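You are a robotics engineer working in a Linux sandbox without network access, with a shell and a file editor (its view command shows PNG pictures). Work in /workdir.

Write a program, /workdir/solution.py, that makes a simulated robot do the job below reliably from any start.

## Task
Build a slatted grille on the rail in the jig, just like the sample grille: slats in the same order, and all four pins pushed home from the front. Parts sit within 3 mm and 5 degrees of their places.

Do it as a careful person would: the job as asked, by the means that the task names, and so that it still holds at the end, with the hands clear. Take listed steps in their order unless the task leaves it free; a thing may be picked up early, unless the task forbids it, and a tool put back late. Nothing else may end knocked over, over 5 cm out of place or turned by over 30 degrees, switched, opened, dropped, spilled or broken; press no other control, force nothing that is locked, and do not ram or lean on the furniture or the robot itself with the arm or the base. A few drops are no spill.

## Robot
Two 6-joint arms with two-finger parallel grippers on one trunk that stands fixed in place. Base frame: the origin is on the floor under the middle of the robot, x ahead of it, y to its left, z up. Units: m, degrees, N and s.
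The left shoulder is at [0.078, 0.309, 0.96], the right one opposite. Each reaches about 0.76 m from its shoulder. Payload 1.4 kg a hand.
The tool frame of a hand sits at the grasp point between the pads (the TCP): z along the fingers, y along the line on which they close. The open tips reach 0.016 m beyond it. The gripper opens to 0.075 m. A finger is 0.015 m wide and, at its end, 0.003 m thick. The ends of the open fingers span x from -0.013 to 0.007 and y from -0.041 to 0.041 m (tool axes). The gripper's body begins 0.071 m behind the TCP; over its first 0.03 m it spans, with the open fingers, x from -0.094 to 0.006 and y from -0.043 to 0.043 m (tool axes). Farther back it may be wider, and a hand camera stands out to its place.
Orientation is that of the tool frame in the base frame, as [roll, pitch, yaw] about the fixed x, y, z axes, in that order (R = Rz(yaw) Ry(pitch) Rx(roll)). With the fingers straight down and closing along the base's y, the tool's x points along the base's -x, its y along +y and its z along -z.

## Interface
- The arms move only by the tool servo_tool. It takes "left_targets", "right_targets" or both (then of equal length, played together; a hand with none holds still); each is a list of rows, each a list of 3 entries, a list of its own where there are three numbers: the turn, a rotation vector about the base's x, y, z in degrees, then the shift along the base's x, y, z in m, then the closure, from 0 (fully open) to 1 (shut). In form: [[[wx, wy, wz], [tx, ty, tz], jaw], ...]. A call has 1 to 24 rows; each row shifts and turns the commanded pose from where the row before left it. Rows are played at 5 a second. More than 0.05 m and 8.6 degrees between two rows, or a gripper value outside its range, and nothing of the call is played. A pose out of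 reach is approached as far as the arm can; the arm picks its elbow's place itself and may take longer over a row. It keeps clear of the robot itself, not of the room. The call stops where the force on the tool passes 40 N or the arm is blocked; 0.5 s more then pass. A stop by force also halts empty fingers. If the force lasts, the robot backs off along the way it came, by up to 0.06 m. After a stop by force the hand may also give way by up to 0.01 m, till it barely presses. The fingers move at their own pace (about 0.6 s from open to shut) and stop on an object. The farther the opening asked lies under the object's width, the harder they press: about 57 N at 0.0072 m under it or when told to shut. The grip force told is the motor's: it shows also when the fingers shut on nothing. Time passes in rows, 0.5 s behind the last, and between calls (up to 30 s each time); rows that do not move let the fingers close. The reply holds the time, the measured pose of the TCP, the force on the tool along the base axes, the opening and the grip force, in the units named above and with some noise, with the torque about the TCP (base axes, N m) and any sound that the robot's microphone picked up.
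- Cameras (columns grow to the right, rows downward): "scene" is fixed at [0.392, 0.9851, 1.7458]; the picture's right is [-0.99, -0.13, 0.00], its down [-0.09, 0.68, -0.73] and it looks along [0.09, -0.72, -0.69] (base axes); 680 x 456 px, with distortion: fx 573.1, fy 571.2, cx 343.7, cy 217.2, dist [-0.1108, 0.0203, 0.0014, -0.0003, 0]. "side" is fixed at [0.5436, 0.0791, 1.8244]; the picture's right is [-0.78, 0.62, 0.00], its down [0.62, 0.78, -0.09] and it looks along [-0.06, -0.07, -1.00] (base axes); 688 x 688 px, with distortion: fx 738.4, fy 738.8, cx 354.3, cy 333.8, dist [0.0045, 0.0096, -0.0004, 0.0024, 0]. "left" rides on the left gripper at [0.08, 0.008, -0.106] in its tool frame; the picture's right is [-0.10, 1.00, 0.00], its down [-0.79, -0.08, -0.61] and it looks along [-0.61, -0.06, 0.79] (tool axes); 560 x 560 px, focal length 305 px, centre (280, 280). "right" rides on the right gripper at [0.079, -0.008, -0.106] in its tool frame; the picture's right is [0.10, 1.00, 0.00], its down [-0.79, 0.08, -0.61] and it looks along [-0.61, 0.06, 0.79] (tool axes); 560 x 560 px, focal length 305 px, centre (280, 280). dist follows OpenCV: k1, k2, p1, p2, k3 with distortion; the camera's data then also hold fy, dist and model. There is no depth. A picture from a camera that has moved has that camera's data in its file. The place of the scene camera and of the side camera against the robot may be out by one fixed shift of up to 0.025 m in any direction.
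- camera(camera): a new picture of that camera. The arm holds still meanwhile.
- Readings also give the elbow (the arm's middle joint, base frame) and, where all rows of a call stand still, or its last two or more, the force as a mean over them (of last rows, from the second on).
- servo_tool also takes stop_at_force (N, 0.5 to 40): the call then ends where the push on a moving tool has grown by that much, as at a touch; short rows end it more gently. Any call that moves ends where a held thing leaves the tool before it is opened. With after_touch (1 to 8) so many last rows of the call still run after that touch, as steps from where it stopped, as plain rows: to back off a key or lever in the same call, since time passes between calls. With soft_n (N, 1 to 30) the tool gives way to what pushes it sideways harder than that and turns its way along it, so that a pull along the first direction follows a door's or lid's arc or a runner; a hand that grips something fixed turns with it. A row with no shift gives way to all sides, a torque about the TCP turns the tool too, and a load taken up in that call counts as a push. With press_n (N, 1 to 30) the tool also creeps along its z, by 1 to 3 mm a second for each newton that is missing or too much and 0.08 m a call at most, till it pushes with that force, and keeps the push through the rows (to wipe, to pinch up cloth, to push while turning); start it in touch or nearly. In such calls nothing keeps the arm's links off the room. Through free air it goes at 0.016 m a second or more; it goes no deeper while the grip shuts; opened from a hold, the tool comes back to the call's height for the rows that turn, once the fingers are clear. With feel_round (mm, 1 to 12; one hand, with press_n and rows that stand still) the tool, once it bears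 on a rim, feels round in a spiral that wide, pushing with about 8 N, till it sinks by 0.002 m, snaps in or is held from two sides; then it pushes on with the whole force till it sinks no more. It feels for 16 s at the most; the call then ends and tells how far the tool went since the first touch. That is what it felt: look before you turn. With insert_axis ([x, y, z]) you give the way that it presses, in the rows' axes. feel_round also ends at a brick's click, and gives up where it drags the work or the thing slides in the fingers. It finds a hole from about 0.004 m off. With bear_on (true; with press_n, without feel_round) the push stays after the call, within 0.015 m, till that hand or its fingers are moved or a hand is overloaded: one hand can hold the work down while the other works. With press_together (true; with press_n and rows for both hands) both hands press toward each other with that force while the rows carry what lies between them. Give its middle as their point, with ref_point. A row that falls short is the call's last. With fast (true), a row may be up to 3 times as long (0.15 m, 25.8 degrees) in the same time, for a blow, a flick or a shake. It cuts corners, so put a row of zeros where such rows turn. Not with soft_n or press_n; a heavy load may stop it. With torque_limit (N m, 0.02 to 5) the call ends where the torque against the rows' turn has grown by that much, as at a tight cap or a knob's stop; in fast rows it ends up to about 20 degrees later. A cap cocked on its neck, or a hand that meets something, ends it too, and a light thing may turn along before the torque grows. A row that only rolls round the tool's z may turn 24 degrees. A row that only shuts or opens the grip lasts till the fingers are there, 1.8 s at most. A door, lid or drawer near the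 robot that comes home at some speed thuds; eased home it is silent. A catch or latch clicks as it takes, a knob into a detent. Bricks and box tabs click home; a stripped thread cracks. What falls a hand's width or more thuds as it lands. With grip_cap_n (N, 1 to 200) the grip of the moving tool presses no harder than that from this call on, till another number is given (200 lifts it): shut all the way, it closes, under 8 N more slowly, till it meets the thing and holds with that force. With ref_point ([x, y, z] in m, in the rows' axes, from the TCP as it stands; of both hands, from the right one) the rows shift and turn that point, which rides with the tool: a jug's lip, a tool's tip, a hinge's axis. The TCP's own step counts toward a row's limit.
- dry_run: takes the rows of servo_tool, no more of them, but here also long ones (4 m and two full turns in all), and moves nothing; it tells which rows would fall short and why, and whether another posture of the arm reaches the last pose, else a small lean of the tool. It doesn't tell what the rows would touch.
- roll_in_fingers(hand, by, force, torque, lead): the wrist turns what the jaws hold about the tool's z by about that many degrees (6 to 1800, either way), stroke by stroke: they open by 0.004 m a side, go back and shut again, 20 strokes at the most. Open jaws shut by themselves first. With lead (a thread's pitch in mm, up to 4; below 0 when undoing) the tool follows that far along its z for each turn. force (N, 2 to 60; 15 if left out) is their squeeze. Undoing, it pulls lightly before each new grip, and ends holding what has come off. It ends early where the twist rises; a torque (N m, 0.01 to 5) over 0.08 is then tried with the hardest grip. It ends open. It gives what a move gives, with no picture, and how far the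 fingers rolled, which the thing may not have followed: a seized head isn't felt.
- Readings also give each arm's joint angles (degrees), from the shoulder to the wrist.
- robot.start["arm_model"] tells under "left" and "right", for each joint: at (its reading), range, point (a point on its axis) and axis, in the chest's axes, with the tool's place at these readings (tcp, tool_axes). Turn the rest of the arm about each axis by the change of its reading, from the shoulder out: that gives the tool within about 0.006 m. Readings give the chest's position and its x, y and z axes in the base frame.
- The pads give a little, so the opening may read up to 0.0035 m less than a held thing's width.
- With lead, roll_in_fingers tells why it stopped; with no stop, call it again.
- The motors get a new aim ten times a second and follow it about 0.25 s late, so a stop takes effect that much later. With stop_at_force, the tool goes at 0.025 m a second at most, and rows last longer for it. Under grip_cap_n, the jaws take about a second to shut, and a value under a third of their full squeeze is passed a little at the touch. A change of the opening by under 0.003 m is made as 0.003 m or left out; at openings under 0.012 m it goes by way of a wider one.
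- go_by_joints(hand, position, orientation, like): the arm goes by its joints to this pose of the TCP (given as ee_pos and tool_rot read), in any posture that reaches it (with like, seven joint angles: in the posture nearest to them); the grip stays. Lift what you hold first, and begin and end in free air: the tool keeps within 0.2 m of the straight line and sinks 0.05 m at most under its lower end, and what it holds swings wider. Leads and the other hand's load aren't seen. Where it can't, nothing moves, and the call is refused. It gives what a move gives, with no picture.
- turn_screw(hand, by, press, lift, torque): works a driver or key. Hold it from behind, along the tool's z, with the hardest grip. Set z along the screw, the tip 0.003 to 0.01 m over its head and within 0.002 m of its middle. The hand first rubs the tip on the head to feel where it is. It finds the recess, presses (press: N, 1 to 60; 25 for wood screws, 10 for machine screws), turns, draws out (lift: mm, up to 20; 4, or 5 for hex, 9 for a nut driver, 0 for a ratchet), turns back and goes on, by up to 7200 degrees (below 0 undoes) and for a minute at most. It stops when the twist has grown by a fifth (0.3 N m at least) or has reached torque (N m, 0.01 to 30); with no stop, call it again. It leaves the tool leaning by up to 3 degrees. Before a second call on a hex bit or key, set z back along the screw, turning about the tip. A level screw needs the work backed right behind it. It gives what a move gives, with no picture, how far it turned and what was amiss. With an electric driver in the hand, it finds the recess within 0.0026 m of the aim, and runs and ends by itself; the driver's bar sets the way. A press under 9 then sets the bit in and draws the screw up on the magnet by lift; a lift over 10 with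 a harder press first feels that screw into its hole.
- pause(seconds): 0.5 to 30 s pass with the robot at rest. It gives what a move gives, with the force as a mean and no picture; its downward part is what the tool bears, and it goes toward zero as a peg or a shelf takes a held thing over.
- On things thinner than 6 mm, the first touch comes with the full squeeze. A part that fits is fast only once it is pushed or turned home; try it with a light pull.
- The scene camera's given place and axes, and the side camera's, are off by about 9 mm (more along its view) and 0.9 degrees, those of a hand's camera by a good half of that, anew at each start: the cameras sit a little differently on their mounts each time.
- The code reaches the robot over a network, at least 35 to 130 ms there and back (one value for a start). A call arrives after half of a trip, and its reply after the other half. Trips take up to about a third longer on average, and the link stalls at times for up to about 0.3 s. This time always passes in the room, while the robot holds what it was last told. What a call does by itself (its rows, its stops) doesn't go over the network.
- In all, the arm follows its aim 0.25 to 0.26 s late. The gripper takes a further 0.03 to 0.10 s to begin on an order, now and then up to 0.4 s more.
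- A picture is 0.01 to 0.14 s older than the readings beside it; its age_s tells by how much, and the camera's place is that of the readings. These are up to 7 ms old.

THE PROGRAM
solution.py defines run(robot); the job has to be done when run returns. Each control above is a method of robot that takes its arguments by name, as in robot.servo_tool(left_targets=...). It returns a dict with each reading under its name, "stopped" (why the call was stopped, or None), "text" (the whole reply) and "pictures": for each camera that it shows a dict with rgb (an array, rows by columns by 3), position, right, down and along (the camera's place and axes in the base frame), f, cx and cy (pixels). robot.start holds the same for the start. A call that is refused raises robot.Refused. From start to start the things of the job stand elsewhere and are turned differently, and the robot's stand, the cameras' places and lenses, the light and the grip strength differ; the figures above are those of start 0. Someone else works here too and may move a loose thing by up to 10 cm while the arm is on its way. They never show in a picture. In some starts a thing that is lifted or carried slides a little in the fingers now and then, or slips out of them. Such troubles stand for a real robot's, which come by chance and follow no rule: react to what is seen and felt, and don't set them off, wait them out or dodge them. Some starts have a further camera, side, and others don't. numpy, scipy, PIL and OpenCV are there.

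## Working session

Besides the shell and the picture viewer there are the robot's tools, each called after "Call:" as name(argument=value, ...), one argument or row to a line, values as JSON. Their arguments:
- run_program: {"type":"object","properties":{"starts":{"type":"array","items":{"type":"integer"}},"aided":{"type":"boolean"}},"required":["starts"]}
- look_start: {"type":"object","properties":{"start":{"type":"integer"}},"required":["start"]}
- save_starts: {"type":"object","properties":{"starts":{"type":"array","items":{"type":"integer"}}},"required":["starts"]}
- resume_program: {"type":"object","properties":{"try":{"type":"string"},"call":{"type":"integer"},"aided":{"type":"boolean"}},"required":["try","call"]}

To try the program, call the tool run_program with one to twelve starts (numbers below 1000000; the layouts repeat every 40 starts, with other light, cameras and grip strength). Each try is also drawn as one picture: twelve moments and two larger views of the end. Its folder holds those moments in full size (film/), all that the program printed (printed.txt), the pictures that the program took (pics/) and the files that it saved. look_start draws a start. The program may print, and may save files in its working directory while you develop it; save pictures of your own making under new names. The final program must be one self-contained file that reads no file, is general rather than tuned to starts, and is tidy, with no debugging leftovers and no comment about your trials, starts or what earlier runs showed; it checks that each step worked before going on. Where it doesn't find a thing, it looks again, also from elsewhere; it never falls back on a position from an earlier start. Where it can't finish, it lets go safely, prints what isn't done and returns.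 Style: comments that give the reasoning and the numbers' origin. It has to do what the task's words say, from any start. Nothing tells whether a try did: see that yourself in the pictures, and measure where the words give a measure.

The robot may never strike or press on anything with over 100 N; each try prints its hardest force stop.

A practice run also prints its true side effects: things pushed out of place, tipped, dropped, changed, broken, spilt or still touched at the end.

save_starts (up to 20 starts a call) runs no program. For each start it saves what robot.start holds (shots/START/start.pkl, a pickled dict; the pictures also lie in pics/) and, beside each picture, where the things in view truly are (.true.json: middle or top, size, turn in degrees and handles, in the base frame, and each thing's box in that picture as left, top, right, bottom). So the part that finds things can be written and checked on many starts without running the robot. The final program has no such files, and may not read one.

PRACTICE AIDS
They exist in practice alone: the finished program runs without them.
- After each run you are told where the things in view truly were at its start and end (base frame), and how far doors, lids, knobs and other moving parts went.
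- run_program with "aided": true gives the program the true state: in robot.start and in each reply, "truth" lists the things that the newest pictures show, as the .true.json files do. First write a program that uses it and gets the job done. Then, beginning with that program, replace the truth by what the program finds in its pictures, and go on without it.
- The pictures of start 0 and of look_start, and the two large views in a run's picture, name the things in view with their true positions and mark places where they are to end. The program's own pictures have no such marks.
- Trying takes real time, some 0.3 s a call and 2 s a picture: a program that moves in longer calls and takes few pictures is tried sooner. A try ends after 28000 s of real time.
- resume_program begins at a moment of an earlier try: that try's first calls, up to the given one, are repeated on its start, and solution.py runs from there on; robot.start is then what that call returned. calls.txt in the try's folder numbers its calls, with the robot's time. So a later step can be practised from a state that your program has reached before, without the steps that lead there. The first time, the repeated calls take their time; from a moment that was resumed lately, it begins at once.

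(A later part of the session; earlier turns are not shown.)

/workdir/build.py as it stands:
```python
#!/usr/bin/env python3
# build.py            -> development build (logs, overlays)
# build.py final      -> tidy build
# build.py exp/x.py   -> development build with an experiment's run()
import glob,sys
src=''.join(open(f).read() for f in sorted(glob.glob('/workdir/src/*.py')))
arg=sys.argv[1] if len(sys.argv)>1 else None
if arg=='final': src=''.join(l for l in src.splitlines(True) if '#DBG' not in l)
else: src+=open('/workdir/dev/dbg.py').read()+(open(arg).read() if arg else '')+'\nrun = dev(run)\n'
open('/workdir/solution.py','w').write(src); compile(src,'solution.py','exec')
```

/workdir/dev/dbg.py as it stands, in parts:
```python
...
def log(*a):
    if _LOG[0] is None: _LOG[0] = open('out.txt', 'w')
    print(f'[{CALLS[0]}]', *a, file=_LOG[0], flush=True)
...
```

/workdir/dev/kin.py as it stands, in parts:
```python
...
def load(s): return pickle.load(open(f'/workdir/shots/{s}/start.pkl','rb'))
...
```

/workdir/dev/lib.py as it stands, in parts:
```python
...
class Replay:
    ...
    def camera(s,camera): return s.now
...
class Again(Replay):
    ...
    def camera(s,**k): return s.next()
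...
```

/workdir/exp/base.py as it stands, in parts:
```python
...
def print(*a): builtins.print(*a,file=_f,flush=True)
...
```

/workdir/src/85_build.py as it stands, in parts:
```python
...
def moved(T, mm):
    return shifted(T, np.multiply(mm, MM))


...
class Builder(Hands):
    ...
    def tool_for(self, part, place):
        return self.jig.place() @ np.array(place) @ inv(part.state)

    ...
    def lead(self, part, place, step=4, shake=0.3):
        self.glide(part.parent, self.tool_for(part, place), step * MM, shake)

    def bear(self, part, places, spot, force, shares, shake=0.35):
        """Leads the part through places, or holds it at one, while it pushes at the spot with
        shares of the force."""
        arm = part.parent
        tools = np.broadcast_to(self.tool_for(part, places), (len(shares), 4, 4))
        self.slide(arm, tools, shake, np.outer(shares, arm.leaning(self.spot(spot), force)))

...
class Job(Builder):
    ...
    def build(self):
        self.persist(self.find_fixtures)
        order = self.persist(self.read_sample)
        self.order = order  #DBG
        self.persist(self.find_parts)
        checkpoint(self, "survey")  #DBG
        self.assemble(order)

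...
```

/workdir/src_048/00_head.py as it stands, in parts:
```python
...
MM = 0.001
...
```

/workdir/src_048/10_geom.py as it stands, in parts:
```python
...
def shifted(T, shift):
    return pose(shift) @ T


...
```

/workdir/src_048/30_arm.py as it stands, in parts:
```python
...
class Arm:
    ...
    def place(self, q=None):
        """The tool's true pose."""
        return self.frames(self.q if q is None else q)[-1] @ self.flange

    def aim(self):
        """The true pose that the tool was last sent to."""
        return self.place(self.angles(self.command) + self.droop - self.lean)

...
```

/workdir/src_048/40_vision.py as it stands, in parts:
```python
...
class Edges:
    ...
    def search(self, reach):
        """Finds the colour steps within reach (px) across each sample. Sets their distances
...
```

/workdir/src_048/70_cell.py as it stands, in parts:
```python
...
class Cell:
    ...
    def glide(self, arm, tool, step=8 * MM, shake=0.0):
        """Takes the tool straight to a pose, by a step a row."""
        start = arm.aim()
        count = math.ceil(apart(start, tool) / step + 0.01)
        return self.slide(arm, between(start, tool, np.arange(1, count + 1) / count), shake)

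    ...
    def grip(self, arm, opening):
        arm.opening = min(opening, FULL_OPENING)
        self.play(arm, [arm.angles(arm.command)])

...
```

View /workdir/dev/a.png

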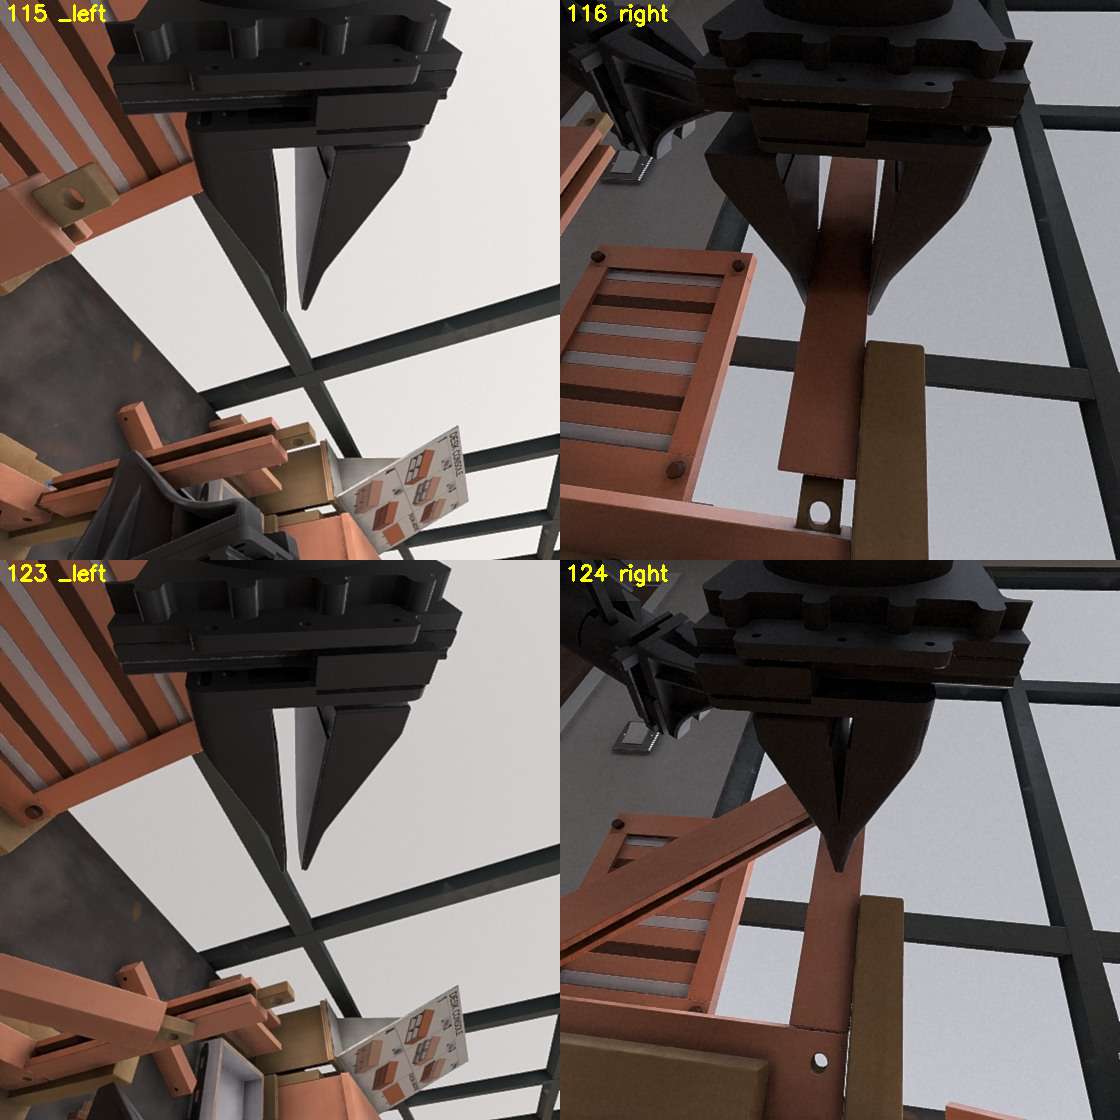

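```bash
cd /workdir && for d in runs/04[0-2]_*; do echo $d $(grep -h POP $d/printed.txt) "|" $(grep -c " ST " $d/out.txt); done; cat exp/pop.py; python3 - <<'E'
import json
t=json.load(open('/workdir/shots/0/pics/000_scene.true.json'))
t=t if isinstance(t,list) else t.get('things',t)
print([k['name'] for k in t]); print(t[0])
E
for r in 041_start245 041_start258 042_start245; do grep " ST " runs/$r/out.txt | tail -4 | cut -c1-220; done
```

```text
runs/040_start245 |
runs/041_start230 | 220
runs/041_start241 POP 8 pull | 35
runs/041_start245 | 220
runs/041_start258 POP 44 lift | 178
runs/041_start264 POP 0 open | 1
runs/041_start272 | 196
runs/041_start30 | 220
runs/041_start5 POP 6 lift | 26
runs/042_start1 POP O 10 | 117
runs/042_start18 | 141
runs/042_start24 | 141
runs/042_start241 | 141
runs/042_start245 | 141
runs/042_start258 POP K 1 | 73
runs/042_start264 | 141
runs/042_start5 | 141

class Pop(Job):
    def state(self, tag):
        t = self.last.get('truth') or []
        st = [k for k in t if 'stile' in k['name']]; sl = [k for k in t if 'slat' in k['name'] and k['centre'][2] > 0.8]
        log('ST', tag, [(k['centre'], k['yaw'], k.get('tilt')) for k in st + sl])
        if any(abs(k['centre'][2] - 0.909) > 0.012 or 12 < (k.get('tilt') or 0) < 168 for k in st):
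            print('POP', tag); raise Over
    def leave(self, part, spare):
        if part.kind is STILE: return Job.leave(self, part, spare)
        inner = self.robot.servo_tool
        def servo(**k):
            self.last = inner(**k); return self.last
        self.robot.servo_tool = servo
        arm = part.parent; base = arm.aim(); self.robot.camera(camera='scene')
        log('TOOL', arm.name, (inv(self.jig.place()) @ arm.place())[:3].round(3).tolist())
        for i in range(55):
            shake = 0.3 * (i >= 15)
            arm.held = None
            self.grip(arm, 12 * MM + spare * MM); self.state(f'{i} open')
            self.glide(arm, shifted(arm.aim(), Z * max(0, (arm.place() - arm.aim())[2, 3] + MM)), MM, shake); self.state(f'{i} lift')
            now = arm.aim(); self.slide(arm, [moved(now, -X * k) for k in (1, 2, 3, 2, 1, 0)], shake); self.state(f'{i} pull')
            self.grip(arm, 0)
            self.slide(arm, [moved(base, Y * self.random.normal())] * 4, 0.35); self.state(f'{i} shut')
            if arm.width < 0.009: print('slat gone', i); break
        raise Over
def main(robot):
    try: Pop(robot).build()
    except Over: pass
run = main
['grille stile', 'grille stile', 'white slat', 'beech slat', 'walnut slat', 'beech slat', 'white slat', 'beech slat', 'white slat', 'beech slat', 'walnut slat', 'beech slat', 'white slat', 'top grille rail', 'walnut pin', 'walnut pin']
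{'name': 'grille stile', 'centre': [0.412, 0.041, 0.749], 'size': [0.026, 0.018, 0.223], 'yaw': -8.0, 'tilt': 90, 'foot_top_z': [0.74, 0.758], 'box': [361, 209, 387, 277]}
[437] ST 54 open [([0.594, 0.107, 0.91], -90.0, 180), ([0.595, -0.067, 0.909], 90.0, 0), ([0.595, 0.019, 0.832], -90.0, 4)]
[438] ST 54 lift [([0.595, 0.107, 0.909], -90.0, 180), ([0.595, -0.067, 0.909], 90.0, 0), ([0.594, 0.02, 0.831], -90.0, 3)]
[439] ST 54 pull [([0.595, 0.107, 0.909], -90.0, 180), ([0.595, -0.067, 0.909], 90.0, 0), ([0.595, 0.02, 0.832], -90.0, 4)]
[441] ST 54 shut [([0.595, 0.107, 0.909], -89.0, 180), ([0.595, -0.067, 0.909], 90.0, 0), ([0.596, 0.021, 0.831], -90.0, 0)]
[374] ST 43 pull [([0.595, 0.157, 0.909], -90.0, 180), ([0.595, -0.017, 0.909], 90.0, 0), ([0.595, 0.069, 0.836], -90.0, 7)]
[376] ST 43 shut [([0.596, 0.157, 0.91], -89.0, 180), ([0.599, -0.017, 0.91], 90.0, 2), ([0.596, 0.069, 0.836], -90.0, 0)]
[377] ST 44 open [([0.595, 0.157, 0.909], -89.0, 180), ([0.595, -0.017, 0.909], 90.0, 0), ([0.595, 0.069, 0.834], -90.0, 6)]
[378] ST 44 lift [([0.577, 0.047, 0.861], -16.0, 97), ([0.595, -0.017, 0.909], 91.0, 0), ([0.595, 0.069, 0.831], -90.0, 4)]
[319] ST O 31 [([0.595, 0.108, 0.909], -90.0, 180), ([0.595, -0.066, 0.909], 88.0, 0), ([0.596, 0.02, 0.833], -90.0, 5)]
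[320] ST O 32 [([0.595, 0.108, 0.909], -90.0, 180), ([0.595, -0.066, 0.909], 88.0, 0), ([0.596, 0.021, 0.833], -90.0, 5)]
[321] ST O 33 [([0.596, 0.108, 0.909], -90.0, 180), ([0.595, -0.066, 0.909], 88.0, 0), ([0.595, 0.021, 0.833], -90.0, 5)]
[322] ST O 34 [([0.596, 0.108, 0.91], -90.0, 180), ([0.595, -0.066, 0.91], 88.0, 0), ([0.595, 0.022, 0.832], -90.0, 4)]grep: runs/040_start245/out.txt: No such file or directory
```

```bash
cd /workdir && ./sm 030 | cut -c1-160; ./sm 034 | grep -E "start(206|212|230)" | cut -c1-260;  ./sm 036 | grep LOST | cut -c1-260; sed -n 117,123p runs/048_start399/calls.txt | cut -c1-200; ./py - <<'E'
import pickle
rec=pickle.load(open('/workdir/runs/048_start399/rec.pkl','rb'))[1]
for n,name,k,r in rec:
    if 116<n<124 and name!='camera':
        import re
        print(n,[s for s in r['text'].split('\n') if re.search('sound|hear|thud|click|knock',s,re.I)], [key for key in r if 'sound' in key])
print(rec[118][3].keys())
E
```

```text
030_start120 st:2 st:3 wh:1,1 be:5,5 wa:1,1 be:1,1 wh:1,1 be:2,2 wh:2,1 be:1,2 wa:1,1 be:2,2 wh:3,1 to:4,3 pi:3,P pi:1,P pi:1,P,P pi:8,P,P,P,P pi:P pi:P pi: pi:
030_start121 st:2 st:3 wh:1,1 be:1,2 wa:9,1 be:1,1 wh:4,1 be:1,1 wh:1,1 be:1,1 <559 walnut slat didn't go in persist>add>set_slat>seek> wa:24,6,1 be:1,1 wh:6,1 
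030_start122 st:1 st:1 <99 no way to pick up white slat bring>fetch>take_up>draw_near> <99 no way to pick up white slat bring>fetch>take_up>draw_near> <99 no wa
030_start123 st:2 st:4 wh:1,1 be:1,1 <197 no way to pick up walnut slat bring>fetch>take_up>draw_near> <197 no way to pick up walnut slat bring>fetch>take_up>dr
030_start125 st:1 st:1 wh:1,1 be:1,1 wa:1,1 be:1,1 wh:1,1 be:1,1 wh:1,1 be:1,1 wa:1,1 be:1,2 wh:1,1 <625 no way to pick up top rail bring>fetch>take_up>draw_nea
030_start126 <56 stile LOST take_up>pick>hover_over>lose> st:1 st:1 <158 white slat came out with hand persist>add>set_slat>leave> wh:1,1,1,1 <235 beech slat ca
030_start127 st:2 st:1 wh:1,1 be:1,1 wa:1,1 be:1,1 wh:1,1 be:1,1 wh:1,1 be:1,1 wa:1,1 be:1,1 wh:1,1 to:4,9 pi:1,P pi:3,P pi:4,P pi:4,P pi: pi: pi: pi: | [869] r
030_start129 st:1 st:6 <171 left arm was stopped on its way leave>see_home>push>travel> <175 left arm was stopped on its way see_home>proud>view>travel> wh:1,1,
030_start133 st:2 st:1 <153 white slat sticks persist>add>set_slat>sink> <186 white slat sticks persist>add>set_slat>sink> wh:1,1,S,S,1,1,S,S,1,1 be:2,1 wa:1,1 
030_start137 st:3 <76 stile LOST take_up>pick>hover_over>lose> st:1 <105 no way to pick up white slat bring>fetch>take_up>draw_near> <105 no way to pick up whit
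030_start142 st:3 <91 stile LOST bring>travel>play>lose> st:2 wh:2,5 <174 right arm was stopped on its way hover_over>make_way>park>travel> be:1,1 wa:1,1 be:1,1
030_start148 <50 jig, racks, pin block and sample were not all found persist>find_fixtures> st:1 st:4 wh:2,5 be:1,1 <253 no way to pick up walnut slat bring>fet
034_start206 st:1 <76 stile LOST bring>travel>play>lose> <80 no way to pick up stile bring>fetch>take_up>draw_near> <80 no way to pick up stile bring>fetch>take_up>draw_near> <80 no way to pick up stile bring>fetch>take_up>draw_near> <80 no way to pick up stil
034_start212 st:1 st:2 <208 out of left arm's reach set_slat>leave>glide>slide> <208 out of left arm's reach persist>back_out>glide>slide> <208 out of left arm's reach persist>back_out>glide>slide> <208 out of left arm's reach persist>back_out>glide>slide> <20
034_start230 st:1 st:2 wh:1,1 <153 stile LOST advance>undisturbed>proud>lose> <239 stile sticks advance>add>set_stile>sink> <316 stile sticks advance>add>set_stile>sink> <378 stile sticks advance>add>set_stile>sink> <428 stile sticks advance>add>set_stile>sink
036_start245 st:1 st:1 wh:1,1 <171 stile LOST advance>undisturbed>proud>lose> <180 white slat LOST unstack>pick>hover_over>lose> st:1 <264 no way to pick up white slat bring>fetch>take_up>draw_near> <320 white slat sticks advance>add>set_slat>sink> wh:1,1,S,S,
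036_start247 st:1 st:1 wh:1,1 be:1,1 wa:1,1 be:1,1 wh:1,1 be:1,1 wh:1,1 be:1,1 wa:1,1 be:1,1 wh:1,1 to:1,1 pi:1,P pi:1,P <825 pin didn't go in advance>add>set_pin>thread> <840 right hand missed pin bring>fetch>pass_on>hand_over> <979 pin LOST add>see_home>prou
036_start253 <46 stile LOST view>travel>play>lose> st:2 st:1 wh:1,1 be:1,1 wa:1,1 be:2,1 wh:2,1 be:1,1 wh:1,1 be:1,1 wa:1,1 be:1,1 wh:1,1 to:1,1 pi:1,P pi:2,P pi:2,P pi:3,P,P pi: pi: pi: pi: | [990] real 2411 cpu 311 MB 269 began 10:06
036_start254 st:1 <70 stile LOST take_up>pick>hover_over>lose> st:1 wh:1,1 be:1,1 wa:1,2 be:1,1 wh:1,1 be:1,2 wh:1,1 be:1,1 wa:1,1 be:1,1 wh:1,1 to:D,D,1,2 pi:1,P pi:1,P pi:2,P pi:2,P pi: pi: pi: pi: | [977] real 2343 cpu 296 MB 288 began 10:06
036_start256 <52 stile LOST glide>slide>play>lose> st:2 st:1 wh:1,1 be:1,1 wa:1,1 be:1,1 wh:1,1 be:1,1 wh:1,1 be:1,1 wa:1,1 be:1,1 wh:1,1 <730 top rail stays out of reach set_rail>bring>fetch>take_up> <779 top rail LOST fetch>take_up>pick>lose> <792 top rail L
036_start272 <9 pictures of bench contradict each other persist>find_fixtures> st:2,S <109 stile LOST take_up>pick>hover_over>lose> st:1 wh:1,1 be:1,1 wa:1,1 be:1,1 wh:1,1 be:1,1 wh:1,1 be:1,1 wa:1,1 be:1,1 wh:1,1 to:1,2 pi:1,P pi:1,P pi:2,P pi:2,P pi: pi: pi:
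036_start275 st:1 <80 stile LOST hand_over>travel>play>lose> st:1 wh:1,1 be:1,1 wa:1,1 be:1,1 wh:1,1 be:1,1 wh:1,1 be:1,1 wa:1,1 be:1,1 wh:1,1 to:1,1 <766 pin didn't go in advance>add>set_pin>thread> pi:10,1,P pi:1,P pi:2,P <913 pin LOST glide>slide>play>lose>
117 233.0 s servo_tool
118 235.3 s servo_tool
119 236.3 s servo_tool
120 237.3 s servo_tool
121 239.5 s servo_tool
122 240.6 s servo_tool
123 240.7 s camera
117 [] []
118 [] []
119 [] []
120 [] []
121 [] []
122 [] []
dict_keys(['stopped', 'text', 'time_s', 'left_ee_pos', 'left_tool_rot', 'left_wrist_force', 'left_mean force', 'left_moment', 'left_gripper_width', 'left_grasp_force', 'left_joint angles', 'left_elbow', 'right_ee_pos', 'right_tool_rot', 'right_wrist_force', 'right_mean force', 'right_moment', 'right_gripper_width', 'right_grasp_force', 'right_joint angles', 'right_elbow', "right joints allow a turn about the tool's z of", 'chest position', 'chest axes', 'pictures'])
```

```bash
cd /workdir && for r in 030_start126 030_start129; do echo == $r; awk '/SET stile/{n++} n>=1' runs/$r/out.txt | grep -E "pic|SINK|PECK|SET|HELD" | sed -E 's/cam +\[[^]]*\]//; s/ (besl|whsl|wasl|pi|tora|ra|sa|pibl|bl|sagr):[0-9.]+//g' | awk '/SET stile/{m++} {print} m>=2{k++} k>3{exit}' | tail -22 | cut -c1-100; done
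```

```text
== 030_start126
[87] SET stile
[90]  pic l  F:1.00 F:1.00 ji:0.94 st:0.96
[94]  pic l  F:0.99 F:1.00 ji:0.97 st:0.92
[98]  pic l  F:1.00 F:1.00 ji:1.00 st:0.84 st:0.96
[98]  pic r  F:1.00 F:1.00 ji:0.94 st:0.89 st:0.94
[102]   PECK 0 [0. 0. 0.] [0. 0. 0.] [-1.8  0.4 -9.8]
[105]  pic l  F:0.97 F:1.00 ji:0.74 st:0.92
[105]  pic r  F:1.00 F:1.00 ji:0.95 st:0.92 st:0.97
[107]   SINK 1 [[0.7, 0.3, 1.7]]
[111]  pic l  F:1.00 F:0.94 ji:0.84 st:0.01 st:0.84
[112]  pic r  F:1.00 F:1.00 ji:0.78 st:0.20 st:0.96
[114]  pic l  F:0.96 F:0.93 st:0.90
[114] SET stile
[117]  pic l  F:0.95 F:0.97
[122]  pic l  F:0.99 F:0.99
[128]  pic l  F:0.97 F:0.99 ji:0.88
== 030_start129
[80] SET stile
[83]  pic l  F:0.90 F:1.00 ji:0.88 st:1.00
[87]  pic l  F:0.97 F:1.00 ji:0.86 st:0.99
[91]  pic l  F:0.97 F:1.00 ji:0.75 st:1.00 st:0.98
[91]  pic r  F:1.00 F:0.95 ji:0.88 st:0.88
[94]   PECK 0 [0. 0. 0.] [0. 0. 0.] [-0.2  1.7 -1.8]
[95]   PECK 1 [-0.4  0.4  0. ] [ 0.1 -0.9  0. ] [-0.2  1.8 -1.8]
[96]   PECK 2 [ 0.1 -0.8  0. ] [-0.1 -1.5  0. ] [-0.9  0.  -2.5]
[97]   PECK 3 [0.6 0.8 0. ] [ 0.4 -2.   0. ] [ 0.5  0.8 -1.8]
[100]  pic l  F:0.97 F:1.00 ji:0.67 st:0.97
[100]  pic r  F:1.00 F:0.97 ji:0.90 st:0.90
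[101]   PECK 4 [-1.2 -0.2  0. ] [ 0.4 -2.   0. ] [-1.7  0.2 -2.4]
[102]   PECK 5 [ 1.1 -0.7  0. ] [ 0.7 -2.2  0. ] [  0.7   0.5 -10.3]
[105]  pic l  F:0.96 F:1.00 ji:0.80 st:0.97
[105]  pic r  F:1.00 F:0.96 ji:0.86 st:0.88
[107]   SINK 1 [[1.1, 0.2, -0.3]]
[111]  pic l  F:0.98 F:0.95 ji:0.75 st:0.21 st:0.99
[112]  pic r  F:0.96 F:0.98 ji:0.84 st:0.92
[112] SET stile
[115]  pic r  F:0.99 F:1.00 ji:0.82
[119]  pic r  F:0.96 F:1.00 ji:0.88
[124]  pic r  F:0.93 F:1.00
```

```bash
cd /workdir; grep -n "class Counted" -A22 dev/dbg.py | head -40; cat > exp/pop3.py <<'E'

class Over(Exception): pass
class Pop(Job):
    def state(self, tag):
        st = [k for k in self.robot.truth if 'stile' in k['name']]
        log('ST', tag, [(k['centre'], k['yaw'], k.get('tilt')) for k in st])
        k = max(st, key=lambda k: k['centre'][1])
        if abs(k['centre'][2] - 0.909) > 0.012 or 12 < (k.get('tilt') or 0) < 168 or abs(k['centre'][1] - self.left) > 0.01:
            print('POP', tag); raise Over
    def sink(self, part, place, spots, force, enough):
        if part.home[1, 3] > 0: return Job.sink(self, part, place, spots, force, enough)
        self.robot.camera(camera='scene'); arm = part.parent
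        self.left = max(k['centre'][1] for k in self.robot.truth if 'stile' in k['name'])
        for i in range(36):
            self.lead(part, place, 7); self.state(f'{i} lead')
            self.bear(part, place, np.mean(spots, 0), force, [0.4, 0.8, 1, 1, 1, 1, 0.5, 0, 0], 0.35); self.state(f'{i} bear')
            arm.held = None; here = arm.aim()
            self.grip(arm, arm.width + 16 * MM); self.state(f'{i} open')
            self.glide(arm, shifted(arm.aim(), Z * max(0, (arm.place() - arm.aim())[2, 3] + MM)), MM, 0.3)
            self.glide(arm, shifted(arm.aim(), -X * (self.HOVER + 0.05 * part.home[2, 3])), 5 * MM, 0.3); self.state(f'{i} draw')
            self.grip(arm, 0); self.state(f'{i} shut')
            self.grip(arm, 44 * MM); self.glide(arm, self.tool_for(part, place), 8 * MM, 0.3); self.grip(arm, 0); self.state(f'{i} grip')
            if arm.width < 0.02: print('missed', i); raise Over
            self.glide(arm, moved(arm.aim(), 13 * Z), 5 * MM, 0.3); self.state(f'{i} lift')
        raise Over
def main(robot):
    try: Pop(robot).build()
    except Over: pass
run = main
E
./build.py exp/pop3.py
```

```text
26:class Counted:
27-    def __init__(s, robot): s.robot = robot; s.start = robot.start; s.Refused = robot.Refused; s.rec = []
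28-    def __getattr__(s, name):
29-        def call(**k):
30-            CALLS[0] += 1; r = getattr(s.robot, name)(**k)
31-            s.rec.append((CALLS[0], name, k, {a: ({n: {x: y for x, y in p.items() if x != 'rgb'} for n, p in b.items()} if a == 'pictures' else b) for a, b in r.items()}))
32-            if r.get('truth'): s.truth = r['truth']
33-            return r
34-        return call
35-def checkpoint(c, tag):
36-    "what resume() needs; the parents are kept as numbers"
37-    M = c.belief.members; num = lambda m: None if m is None else M.index(m)
38-    st = [{k: (num(v) if k in ('parent', 'held') else v) for k, v in vars(m).items() if k not in ('belief', 'kind', 'shape')} for m in M]
39-    extra = {k: v for k, v in vars(c).items() if k in ('order', 'done')}
40-    pickle.dump((st, c.belief.cov, extra), open(f'cp{CALLS[0]}.pkl', 'wb')); log('CHECKPOINT', tag)
41-def resume(cls, robot, run, n):
42-    robot.start = pickle.load(open(f'/workdir/runs/{run}/rec.pkl', 'rb'))[0]; c = cls(robot)
43-    st, c.belief.cov, extra = pickle.load(open(f'/workdir/runs/{run}/cp{n}.pkl', 'rb')); M = c.belief.members
44-    for m, d in zip(M, st): vars(m).update({k: (None if v is None else M[v]) if k in ('parent', 'held') else v for k, v in d.items()})
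45-    for a in c.arms: a.opening = float(a.opening)
46-    vars(c).update(extra); CALLS[0] = n
47-    for r in c.racks: r.shape = BARE_RACK
48-    c.fence_in(); return c
```

Call:
run_program(
  starts=[399,126,129,258,241,264],
  aided=true,
)

```text
start 399: the program ran to its end; ended at 348 s after 182 calls; force stops 0; side effects: sd stile r is still touched; sd stile l is still touched; picture: runs/049_start399/film.png
truly, at the start (base frame, m): grille stile middle [0.347, 0.128, 0.749], turned 2.0 degrees; grille stile middle [0.463, 0.096, 0.749], turned 5.0 degrees; white slat middle [0.355, -0.15, 0.754], turned -90.0 degrees; beech slat middle [0.355, 0.39, 0.758], turned -90.0 degrees; walnut slat middle [0.507, -0.15, 0.754], turned -90.0 degrees; beech slat middle [0.393, 0.39, 0.758], turned -90.0 degrees; white slat middle [0.393, -0.15, 0.754], turned -90.0 degrees; beech slat middle [0.431, 0.39, 0.758], turned -90.0 degrees; white slat middle [0.431, -0.15, 0.754], turned -90.0 degrees; beech slat middle [0.469, 0.39, 0.758], turned -90.0 degrees; walnut slat middle [0.545, -0.15, 0.754], turned -90.0 degrees; beech slat middle [0.507, 0.39, 0.758], turned -90.0 degrees; white slat middle [0.469, -0.15, 0.754], turned -90.0 degrees; top grille rail middle [0.655, -0.151, 0.756], turned -116.0 degrees; walnut pin middle [0.62, 0.458, 0.757], turned -90.0 degrees; walnut pin middle [0.62, 0.413, 0.757], turned -90.0 degrees
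truly, at the end (base frame, m): grille stile middle [0.54, 0.13, 0.89], turned -92.0 degrees; grille stile middle [0.546, 0.033, 0.915], turned 89.0 degrees; white slat middle [0.355, -0.15, 0.754], turned -90.0 degrees; beech slat middle [0.355, 0.39, 0.758], turned -90.0 degrees; walnut slat middle [0.507, -0.15, 0.754], turned -90.0 degrees; beech slat middle [0.393, 0.39, 0.758], turned -90.0 degrees; white slat middle [0.393, -0.15, 0.754], turned -90.0 degrees; beech slat middle [0.431, 0.39, 0.758], turned -90.0 degrees; white slat middle [0.431, -0.15, 0.754], turned -90.0 degrees; beech slat middle [0.469, 0.39, 0.758], turned -90.0 degrees; walnut slat middle [0.545, -0.15, 0.754], turned -90.0 degrees; beech slat middle [0.507, 0.39, 0.758], turned -90.0 degrees; white slat middle [0.469, -0.15, 0.754], turned -90.0 degrees; top grille rail middle [0.655, -0.151, 0.756], turned -116.0 degrees; walnut pin middle [0.62, 0.458, 0.757], turned -90.0 degrees; walnut pin middle [0.62, 0.413, 0.757], turned -90.0 degrees
POP 6 lift

start 126: the program ran to its end; ended at 726 s after 442 calls; force stops 0; side effects: sd stile r is still touched; picture: runs/049_start126/film.png
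truly, at the start (base frame, m): grille stile middle [0.361, 0.119, 0.749], turned -7.0 degrees; grille stile middle [0.441, 0.059, 0.749], turned 10.0 degrees; white slat middle [0.355, -0.2, 0.754], turned -90.0 degrees; beech slat middle [0.355, 0.34, 0.758], turned -90.0 degrees; walnut slat middle [0.507, -0.2, 0.754], turned -90.0 degrees; beech slat middle [0.393, 0.34, 0.758], turned -90.0 degrees; white slat middle [0.393, -0.2, 0.754], turned -90.0 degrees; beech slat middle [0.431, 0.34, 0.758], turned -90.0 degrees; white slat middle [0.431, -0.2, 0.754], turned -90.0 degrees; beech slat middle [0.469, 0.34, 0.758], turned -90.0 degrees; walnut slat middle [0.545, -0.2, 0.754], turned -90.0 degrees; beech slat middle [0.507, 0.34, 0.758], turned -90.0 degrees; white slat middle [0.469, -0.2, 0.754], turned -90.0 degrees; top grille rail middle [0.68, -0.064, 0.756], turned -99.0 degrees; walnut pin middle [0.62, 0.408, 0.757], turned -90.0 degrees; walnut pin middle [0.62, 0.363, 0.757], turned -90.0 degrees
truly, at the end (base frame, m): grille stile middle [0.545, 0.157, 0.909], turned -90.0 degrees; grille stile middle [0.546, -0.018, 0.91], turned 90.0 degrees; white slat middle [0.355, -0.2, 0.754], turned -90.0 degrees; beech slat middle [0.355, 0.34, 0.758], turned -90.0 degrees; walnut slat middle [0.507, -0.2, 0.754], turned -90.0 degrees; beech slat middle [0.393, 0.34, 0.758], turned -90.0 degrees; white slat middle [0.393, -0.2, 0.754], turned -90.0 degrees; beech slat middle [0.431, 0.34, 0.758], turned -90.0 degrees; white slat middle [0.431, -0.2, 0.754], turned -90.0 degrees; beech slat middle [0.469, 0.34, 0.758], turned -90.0 degrees; walnut slat middle [0.545, -0.2, 0.754], turned -90.0 degrees; beech slat middle [0.507, 0.34, 0.758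], turned -90.0 degrees; white slat middle [0.469, -0.2, 0.754], turned -90.0 degrees; top grille rail middle [0.68, -0.064, 0.756], turned -99.0 degrees; walnut pin middle [0.62, 0.408, 0.757], turned -90.0 degrees; walnut pin middle [0.62, 0.363, 0.757], turned -90.0 degrees

start 129: the program ran to its end; ended at 645 s after 389 calls; force stops 0; side effects: sd stile r is still touched; picture: runs/049_start129/film.png
truly, at the start (base frame, m): grille stile middle [0.356, 0.007, 0.749], turned 6.0 degrees; grille stile middle [0.437, 0.066, 0.749], turned 15.0 degrees; white slat middle [0.355, -0.25, 0.754], turned -90.0 degrees; beech slat middle [0.355, 0.29, 0.758], turned -90.0 degrees; walnut slat middle [0.507, -0.25, 0.754], turned -90.0 degrees; beech slat middle [0.393, 0.29, 0.758], turned -90.0 degrees; white slat middle [0.393, -0.25, 0.754], turned -90.0 degrees; beech slat middle [0.431, 0.29, 0.758], turned -90.0 degrees; white slat middle [0.431, -0.25, 0.754], turned -90.0 degrees; beech slat middle [0.469, 0.29, 0.758], turned -90.0 degrees; walnut slat middle [0.545, -0.25, 0.754], turned -90.0 degrees; beech slat middle [0.507, 0.29, 0.758], turned -90.0 degrees; white slat middle [0.469, -0.25, 0.754], turned -90.0 degrees; top grille rail middle [0.682, -0.178, 0.756], turned 68.0 degrees; walnut pin middle [0.62, 0.358, 0.757], turned -90.0 degrees; walnut pin middle [0.62, 0.313, 0.757], turned -90.0 degrees
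truly, at the end (base frame, m): grille stile middle [0.549, 0.107, 0.91], turned -90.0 degrees; grille stile middle [0.552, -0.068, 0.91], turned 90.0 degrees; white slat middle [0.355, -0.25, 0.754], turned -90.0 degrees; beech slat middle [0.355, 0.29, 0.758], turned -90.0 degrees; walnut slat middle [0.507, -0.25, 0.754], turned -90.0 degrees; beech slat middle [0.393, 0.29, 0.758], turned -90.0 degrees; white slat middle [0.393, -0.25, 0.754], turned -90.0 degrees; beech slat middle [0.431, 0.29, 0.758], turned -90.0 degrees; white slat middle [0.431, -0.25, 0.754], turned -90.0 degrees; beech slat middle [0.469, 0.29, 0.758], turned -90.0 degrees; walnut slat middle [0.545, -0.25, 0.754], turned -90.0 degrees; beech slat middle [0.507, 0.29, 0.758], turned -90.0 degrees; white slat middle [0.469, -0.25, 0.754], turned -90.0 degrees; top grille rail middle [0.682, -0.178, 0.756], turned 68.0 degrees; walnut pin middle [0.62, 0.358, 0.757], turned -90.0 degrees; walnut pin middle [0.62, 0.313, 0.757], turned -90.0 degrees
missed 28

start 258: the program ran to its end; ended at 802 s after 462 calls; force stops 0; side effects: sd stile r is still touched; picture: runs/049_start258/film.png
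truly, at the start (base frame, m): grille stile middle [0.379, 0.073, 0.749], turned -2.0 degrees; grille stile middle [0.443, 0.066, 0.749], turned -9.0 degrees; white slat middle [0.405, -0.2, 0.754], turned -90.0 degrees; beech slat middle [0.405, 0.34, 0.758], turned -90.0 degrees; walnut slat middle [0.557, -0.2, 0.754], turned -90.0 degrees; beech slat middle [0.443, 0.34, 0.758], turned -90.0 degrees; white slat middle [0.443, -0.2, 0.754], turned -90.0 degrees; beech slat middle [0.481, 0.34, 0.758], turned -90.0 degrees; white slat middle [0.481, -0.2, 0.754], turned -90.0 degrees; beech slat middle [0.519, 0.34, 0.758], turned -90.0 degrees; walnut slat middle [0.595, -0.2, 0.754], turned -90.0 degrees; beech slat middle [0.557, 0.34, 0.758], turned -90.0 degrees; white slat middle [0.519, -0.2, 0.754], turned -90.0 degrees; top grille rail middle [0.731, -0.137, 0.756], turned 84.0 degrees; walnut pin middle [0.67, 0.408, 0.757], turned -90.0 degrees; walnut pin middle [0.67, 0.363, 0.757], turned -90.0 degrees
truly, at the end (base frame, m): grille stile middle [0.595, 0.158, 0.909], turned -90.0 degrees; grille stile middle [0.595, -0.015, 0.91], turned 89.0 degrees; white slat middle [0.405, -0.2, 0.754], turned -90.0 degrees; beech slat middle [0.405, 0.34, 0.758], turned -90.0 degrees; walnut slat middle [0.557, -0.2, 0.754], turned -90.0 degrees; beech slat middle [0.443, 0.34, 0.758], turned -90.0 degrees; white slat middle [0.443, -0.2, 0.754], turned -90.0 degrees; beech slat middle [0.481, 0.34, 0.758], turned -90.0 degrees; white slat middle [0.481, -0.2, 0.754], turned -90.0 degrees; beech slat middle [0.519, 0.34, 0.758], turned -90.0 degrees; walnut slat middle [0.595, -0.2, 0.754], turned -90.0 degrees; beech slat middle [0.557, 0.34, 0.758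], turned -90.0 degrees; white slat middle [0.519, -0.2, 0.754], turned -90.0 degrees; top grille rail middle [0.731, -0.137, 0.756], turned 84.0 degrees; walnut pin middle [0.67, 0.408, 0.757], turned -90.0 degrees; walnut pin middle [0.67, 0.363, 0.757], turned -90.0 degrees

start 241: the program ran to its end; ended at 810 s after 470 calls; force stops 0; side effects: sd stile r is still touched; picture: runs/049_start241/film.png
truly, at the start (base frame, m): grille stile middle [0.372, 0.024, 0.749], turned -2.0 degrees; grille stile middle [0.458, -0.066, 0.749], turned -8.0 degrees; white slat middle [0.355, -0.3, 0.754], turned -90.0 degrees; beech slat middle [0.355, 0.24, 0.758], turned -90.0 degrees; walnut slat middle [0.507, -0.3, 0.754], turned -90.0 degrees; beech slat middle [0.393, 0.24, 0.758], turned -90.0 degrees; white slat middle [0.393, -0.3, 0.754], turned -90.0 degrees; beech slat middle [0.431, 0.24, 0.758], turned -90.0 degrees; white slat middle [0.431, -0.3, 0.754], turned -90.0 degrees; beech slat middle [0.469, 0.24, 0.758], turned -90.0 degrees; walnut slat middle [0.545, -0.3, 0.754], turned -90.0 degrees; beech slat middle [0.507, 0.24, 0.758], turned -90.0 degrees; white slat middle [0.469, -0.3, 0.754], turned -90.0 degrees; top grille rail middle [0.592, -0.309, 0.756], turned -92.0 degrees; walnut pin middle [0.62, 0.307, 0.757], turned -90.0 degrees; walnut pin middle [0.62, 0.262, 0.757], turned -90.0 degrees
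truly, at the end (base frame, m): grille stile middle [0.545, 0.057, 0.909], turned -90.0 degrees; grille stile middle [0.546, -0.118, 0.91], turned 90.0 degrees; white slat middle [0.355, -0.3, 0.754], turned -90.0 degrees; beech slat middle [0.355, 0.24, 0.758], turned -90.0 degrees; walnut slat middle [0.507, -0.3, 0.754], turned -90.0 degrees; beech slat middle [0.393, 0.24, 0.758], turned -90.0 degrees; white slat middle [0.393, -0.3, 0.754], turned -90.0 degrees; beech slat middle [0.431, 0.24, 0.758], turned -90.0 degrees; white slat middle [0.431, -0.3, 0.754], turned -90.0 degrees; beech slat middle [0.469, 0.24, 0.758], turned -90.0 degrees; walnut slat middle [0.545, -0.3, 0.754], turned -90.0 degrees; beech slat middle [0.507, 0.24, 0.758], turned -90.0 degrees; white slat middle [0.469, -0.3, 0.754], turned -90.0 degrees; top grille rail middle [0.592, -0.309, 0.756], turned -92.0 degrees; walnut pin middle [0.62, 0.307, 0.757], turned -90.0 degrees; walnut pin middle [0.62, 0.262, 0.757], turned -90.0 degrees

start 264: the program ran to its end; ended at 387 s after 228 calls; force stops 0; side effects: sd stile r is still touched; picture: runs/049_start264/film.png
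truly, at the start (base frame, m): grille stile middle [0.322, -0.044, 0.749], turned -4.0 degrees; grille stile middle [0.375, -0.065, 0.749], turned -2.0 degrees; white slat middle [0.305, -0.3, 0.754], turned -90.0 degrees; beech slat middle [0.305, 0.24, 0.758], turned -90.0 degrees; walnut slat middle [0.457, -0.3, 0.754], turned -90.0 degrees; beech slat middle [0.343, 0.24, 0.758], turned -90.0 degrees; white slat middle [0.343, -0.3, 0.754], turned -90.0 degrees; beech slat middle [0.381, 0.24, 0.758], turned -90.0 degrees; white slat middle [0.381, -0.3, 0.754], turned -90.0 degrees; beech slat middle [0.419, 0.24, 0.758], turned -90.0 degrees; walnut slat middle [0.495, -0.3, 0.754], turned -90.0 degrees; beech slat middle [0.457, 0.24, 0.758], turned -90.0 degrees; white slat middle [0.419, -0.3, 0.754], turned -90.0 degrees; top grille rail middle [0.71, -0.196, 0.756], turned -86.0 degrees; walnut pin middle [0.57, 0.307, 0.757], turned -90.0 degrees; walnut pin middle [0.57, 0.262, 0.757], turned -90.0 degrees
truly, at the end (base frame, m): grille stile middle [0.49, 0.041, 0.924], turned -90.0 degrees; grille stile middle [0.497, -0.117, 0.91], turned 90.0 degrees; white slat middle [0.305, -0.3, 0.754], turned -90.0 degrees; beech slat middle [0.305, 0.24, 0.758], turned -90.0 degrees; walnut slat middle [0.457, -0.3, 0.754], turned -90.0 degrees; beech slat middle [0.343, 0.24, 0.758], turned -90.0 degrees; white slat middle [0.343, -0.3, 0.754], turned -90.0 degrees; beech slat middle [0.381, 0.24, 0.758], turned -90.0 degrees; white slat middle [0.381, -0.3, 0.754], turned -90.0 degrees; beech slat middle [0.419, 0.24, 0.758], turned -90.0 degrees; walnut slat middle [0.495, -0.3, 0.754], turned -90.0 degrees; beech slat middle [0.457, 0.24, 0.758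], turned -90.0 degrees; white slat middle [0.419, -0.3, 0.754], turned -90.0 degrees; top grille rail middle [0.71, -0.196, 0.756], turned -86.0 degrees; walnut pin middle [0.57, 0.307, 0.757], turned -90.0 degrees; walnut pin middle [0.57, 0.262, 0.757], turned -90.0 degrees
POP 12 bear
```

```bash
cd /workdir; for r in 399 264; do grep -E " ST |mv " runs/049_start$r/out.txt | tail -16 | sed -E 's/ J \[[^]]*\]//; s/ +/ /g' | cut -c1-150; echo; done; grep " ST " runs/049_start129/out.txt | sed -E 's/ +/ /g' | awk '{k=$5 $6 $7 $8 $9; if(k!=p) print; p=k}' | cut -c1-130 | head -40
```

```text
[173] ST 6 lead [([0.546, 0.207, 0.91], -89.0, 180), ([0.546, 0.033, 0.91], 89.0, 0)]
[174] mv l 9 t=336 err [0.7 1.4 2. ] F [1.2, -1.1, -1.5] w 25.5 51.8 
[174] ST 6 bear [([0.545, 0.207, 0.909], -89.0, 180), ([0.545, 0.033, 0.91], 89.0, 0)]
[175] mv l 1 t=338 err [ 0.2 -0.4 2.3] F [-2.0, 1.3, 0.2] w 41.3 0.0 
[175] ST 6 open [([0.545, 0.207, 0.909], -89.0, 180), ([0.545, 0.033, 0.909], 89.0, 0)]
[176] mv l 7 t=340 err [ 1.6 -0. -2. ] F [-0.9, 0.5, 2.0] w 41.3 0.0 
[177] mv l 8 t=342 err [ 2.3 -2.1 -3.6] F [1.6, -1.2, -2.3] w 41.3 0.1 
[177] ST 6 draw [([0.545, 0.207, 0.909], -89.0, 180), ([0.545, 0.033, 0.909], 89.0, 0)]
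[178] mv l 1 t=343 err [ 1.5 -1.4 -2.1] F [0.7, -0.4, -0.8] w 0.0 26.5 
[178] ST 6 shut [([0.545, 0.207, 0.909], -89.0, 180), ([0.545, 0.033, 0.909], 89.0, 0)]
[179] mv l 1 t=344 err [ 1.7 -1.8 -0.3] F [0.4, -0.5, 0.8] w 43.7 0.0 
[180] mv l 5 t=345 err [-0. -1.5 2.4] F [-2.4, 1.1, 0.6] w 43.7 0.0 
[181] mv l 1 t=347 err [0.5 0.6 1.3] F [-1.6, 2.4, -0.5] w 25.5 52.3 
[181] ST 6 grip [([0.545, 0.207, 0.909], -89.0, 180), ([0.546, 0.033, 0.91], 89.0, 0)]
[182] mv l 3 t=348 err [ 1.3 -0.3 -5.3] F [2.4, -2.8, -5.8] w 25.5 51.8 
[182] ST 6 lift [([0.54, 0.13, 0.89], -92.0, 131), ([0.546, 0.033, 0.915], 89.0, 1)]

[219] ST 11 open [([0.495, 0.057, 0.909], -89.0, 180), ([0.495, -0.117, 0.91], 90.0, 0)]
[220] mv l 8 t=375 err [ 2.7 -3.1 -7.3] F [-2.9, 6.5, 2.9] w 41.4 0.2 
[221] mv l 8 t=378 err [ 3.5 -2.8 -7. ] F [2.2, -3.2, -1.8] w 41.4 0.1 
[221] ST 11 draw [([0.495, 0.057, 0.909], -89.0, 180), ([0.495, -0.117, 0.909], 90.0, 0)]
[222] mv l 1 t=379 err [ 3.5 -2.2 -5.2] F [0.4, -0.7, -0.7] w 0.0 27.0 
[222] ST 11 shut [([0.495, 0.057, 0.909], -89.0, 180), ([0.495, -0.117, 0.909], 90.0, 0)]
[223] mv l 1 t=380 err [ 3.4 -2.2 -5.7] F [-0.2, -0.7, -0.8] w 44.4 0.0 
[224] mv l 5 t=381 err [ 1.9 -1.9 -0. ] F [-2.4, 4.0, 1.8] w 44.4 0.0 
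[225] mv l 1 t=382 err [ 2.7 -0.4 0.1] F [1.7, -3.7, 0.5] w 25.2 52.9 
[225] ST 11 grip [([0.495, 0.057, 0.91], -89.0, 180), ([0.496, -0.117, 0.91], 90.0, 0)]
[226] mv l 3 t=383 err [ 2.8 -1.5 -11.4] F [0.9, 0.2, -2.5] w 25.2 52.8 
[226] ST 11 lift [([0.495, 0.057, 0.909], -90.0, 180), ([0.497, -0.118, 0.911], 90.0, 2)]
[227] mv l 2 t=384 err [ 2.6 -1.3 -0.3] F [-1.2, 2.1, 2.3] w 25.2 53.0 
[227] ST 12 lead [([0.495, 0.057, 0.91], -90.0, 180), ([0.497, -0.118, 0.91], 90.0, 1)]
[228] mv l 9 t=386 err [ 2.9 -1. -0.3] F [-1.3, 2.2, 1.4] w 25.2 53.1 
[228] ST 12 bear [([0.49, 0.041, 0.924], -90.0, 171), ([0.497, -0.117, 0.91], 90.0, 1)]

[101] ST 0 lead [([0.545, 0.107, 0.909], -90.0, 180), ([0.545, -0.066, 0.914], 89.0, 0)]
[111] ST 1 lead [([0.545, 0.107, 0.91], -90.0, 180), ([0.546, -0.067, 0.91], 89.0, 1)]
[112] ST 1 bear [([0.545, 0.107, 0.91], -89.0, 180), ([0.546, -0.067, 0.91], 89.0, 0)]
[113] ST 1 open [([0.544, 0.107, 0.909], -89.0, 180), ([0.545, -0.067, 0.909], 89.0, 0)]
[119] ST 1 grip [([0.546, 0.107, 0.91], -90.0, 179), ([0.547, -0.066, 0.91], 89.0, 1)]
[120] ST 1 lift [([0.545, 0.107, 0.91], -90.0, 180), ([0.547, -0.066, 0.91], 89.0, 2)]
[121] ST 2 lead [([0.546, 0.107, 0.91], -90.0, 179), ([0.548, -0.066, 0.91], 89.0, 1)]
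[122] ST 2 bear [([0.545, 0.107, 0.91], -90.0, 180), ([0.547, -0.066, 0.91], 89.0, 1)]
[123] ST 2 open [([0.545, 0.107, 0.909], -90.0, 180), ([0.546, -0.067, 0.91], 90.0, 0)]
[129] ST 2 grip [([0.545, 0.107, 0.91], -90.0, 180), ([0.547, -0.066, 0.91], 89.0, 1)]
[130] ST 2 lift [([0.546, 0.107, 0.91], -90.0, 180), ([0.547, -0.067, 0.91], 89.0, 1)]
[132] ST 3 bear [([0.545, 0.107, 0.91], -90.0, 180), ([0.547, -0.067, 0.91], 89.0, 1)]
[133] ST 3 open [([0.545, 0.107, 0.909], -90.0, 180), ([0.545, -0.067, 0.91], 89.0, 0)]
[139] ST 3 grip [([0.547, 0.107, 0.91], -90.0, 179), ([0.547, -0.066, 0.91], 89.0, 1)]
[140] ST 3 lift [([0.548, 0.107, 0.91], -90.0, 179), ([0.548, -0.066, 0.91], 88.0, 1)]
[141] ST 4 lead [([0.547, 0.107, 0.91], -90.0, 179), ([0.548, -0.066, 0.91], 88.0, 1)]
[143] ST 4 open [([0.545, 0.107, 0.91], -90.0, 180), ([0.545, -0.067, 0.91], 89.0, 0)]
[145] ST 4 draw [([0.545, 0.107, 0.909], -90.0, 180), ([0.545, -0.067, 0.909], 89.0, 0)]
[149] ST 4 grip [([0.546, 0.107, 0.91], -90.0, 179), ([0.546, -0.067, 0.91], 89.0, 0)]
[150] ST 4 lift [([0.546, 0.107, 0.91], -90.0, 180), ([0.547, -0.067, 0.91], 89.0, 1)]
[151] ST 5 lead [([0.546, 0.107, 0.91], -90.0, 179), ([0.547, -0.067, 0.91], 89.0, 1)]
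[152] ST 5 bear [([0.545, 0.107, 0.91], -90.0, 180), ([0.546, -0.067, 0.91], 89.0, 0)]
[153] ST 5 open [([0.545, 0.107, 0.909], -90.0, 180), ([0.545, -0.067, 0.909], 89.0, 0)]
[159] ST 5 grip [([0.546, 0.107, 0.91], -90.0, 179), ([0.547, -0.067, 0.91], 89.0, 1)]
[161] ST 6 lead [([0.546, 0.107, 0.91], -90.0, 180), ([0.547, -0.067, 0.91], 89.0, 1)]
[163] ST 6 open [([0.545, 0.107, 0.909], -90.0, 180), ([0.545, -0.067, 0.91], 89.0, 0)]
[169] ST 6 grip [([0.545, 0.107, 0.91], -90.0, 180), ([0.546, -0.067, 0.91], 89.0, 1)]
[170] ST 6 lift [([0.545, 0.107, 0.909], -90.0, 180), ([0.547, -0.066, 0.91], 89.0, 1)]
[171] ST 7 lead [([0.546, 0.107, 0.91], -90.0, 180), ([0.547, -0.067, 0.91], 89.0, 1)]
[172] ST 7 bear [([0.546, 0.107, 0.91], -90.0, 179), ([0.547, -0.067, 0.91], 89.0, 1)]
[173] ST 7 open [([0.545, 0.107, 0.91], -90.0, 180), ([0.545, -0.067, 0.91], 90.0, 0)]
[175] ST 7 draw [([0.545, 0.107, 0.909], -90.0, 180), ([0.545, -0.067, 0.909], 90.0, 0)]
[179] ST 7 grip [([0.545, 0.107, 0.91], -90.0, 180), ([0.546, -0.066, 0.91], 90.0, 1)]
[180] ST 7 lift [([0.545, 0.107, 0.909], -90.0, 180), ([0.546, -0.067, 0.91], 89.0, 1)]
[181] ST 8 lead [([0.546, 0.107, 0.91], -90.0, 180), ([0.546, -0.067, 0.91], 89.0, 1)]
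[182] ST 8 bear [([0.545, 0.107, 0.909], -90.0, 180), ([0.546, -0.067, 0.91], 89.0, 1)]
[189] ST 8 grip [([0.546, 0.107, 0.91], -90.0, 180), ([0.547, -0.066, 0.91], 89.0, 1)]
[190] ST 8 lift [([0.546, 0.107, 0.91], -90.0, 179), ([0.548, -0.067, 0.91], 89.0, 2)]
[191] ST 9 lead [([0.547, 0.107, 0.91], -90.0, 179), ([0.548, -0.067, 0.91], 89.0, 1)]
[192] ST 9 bear [([0.546, 0.107, 0.91], -90.0, 179), ([0.547, -0.067, 0.91], 89.0, 1)]
```

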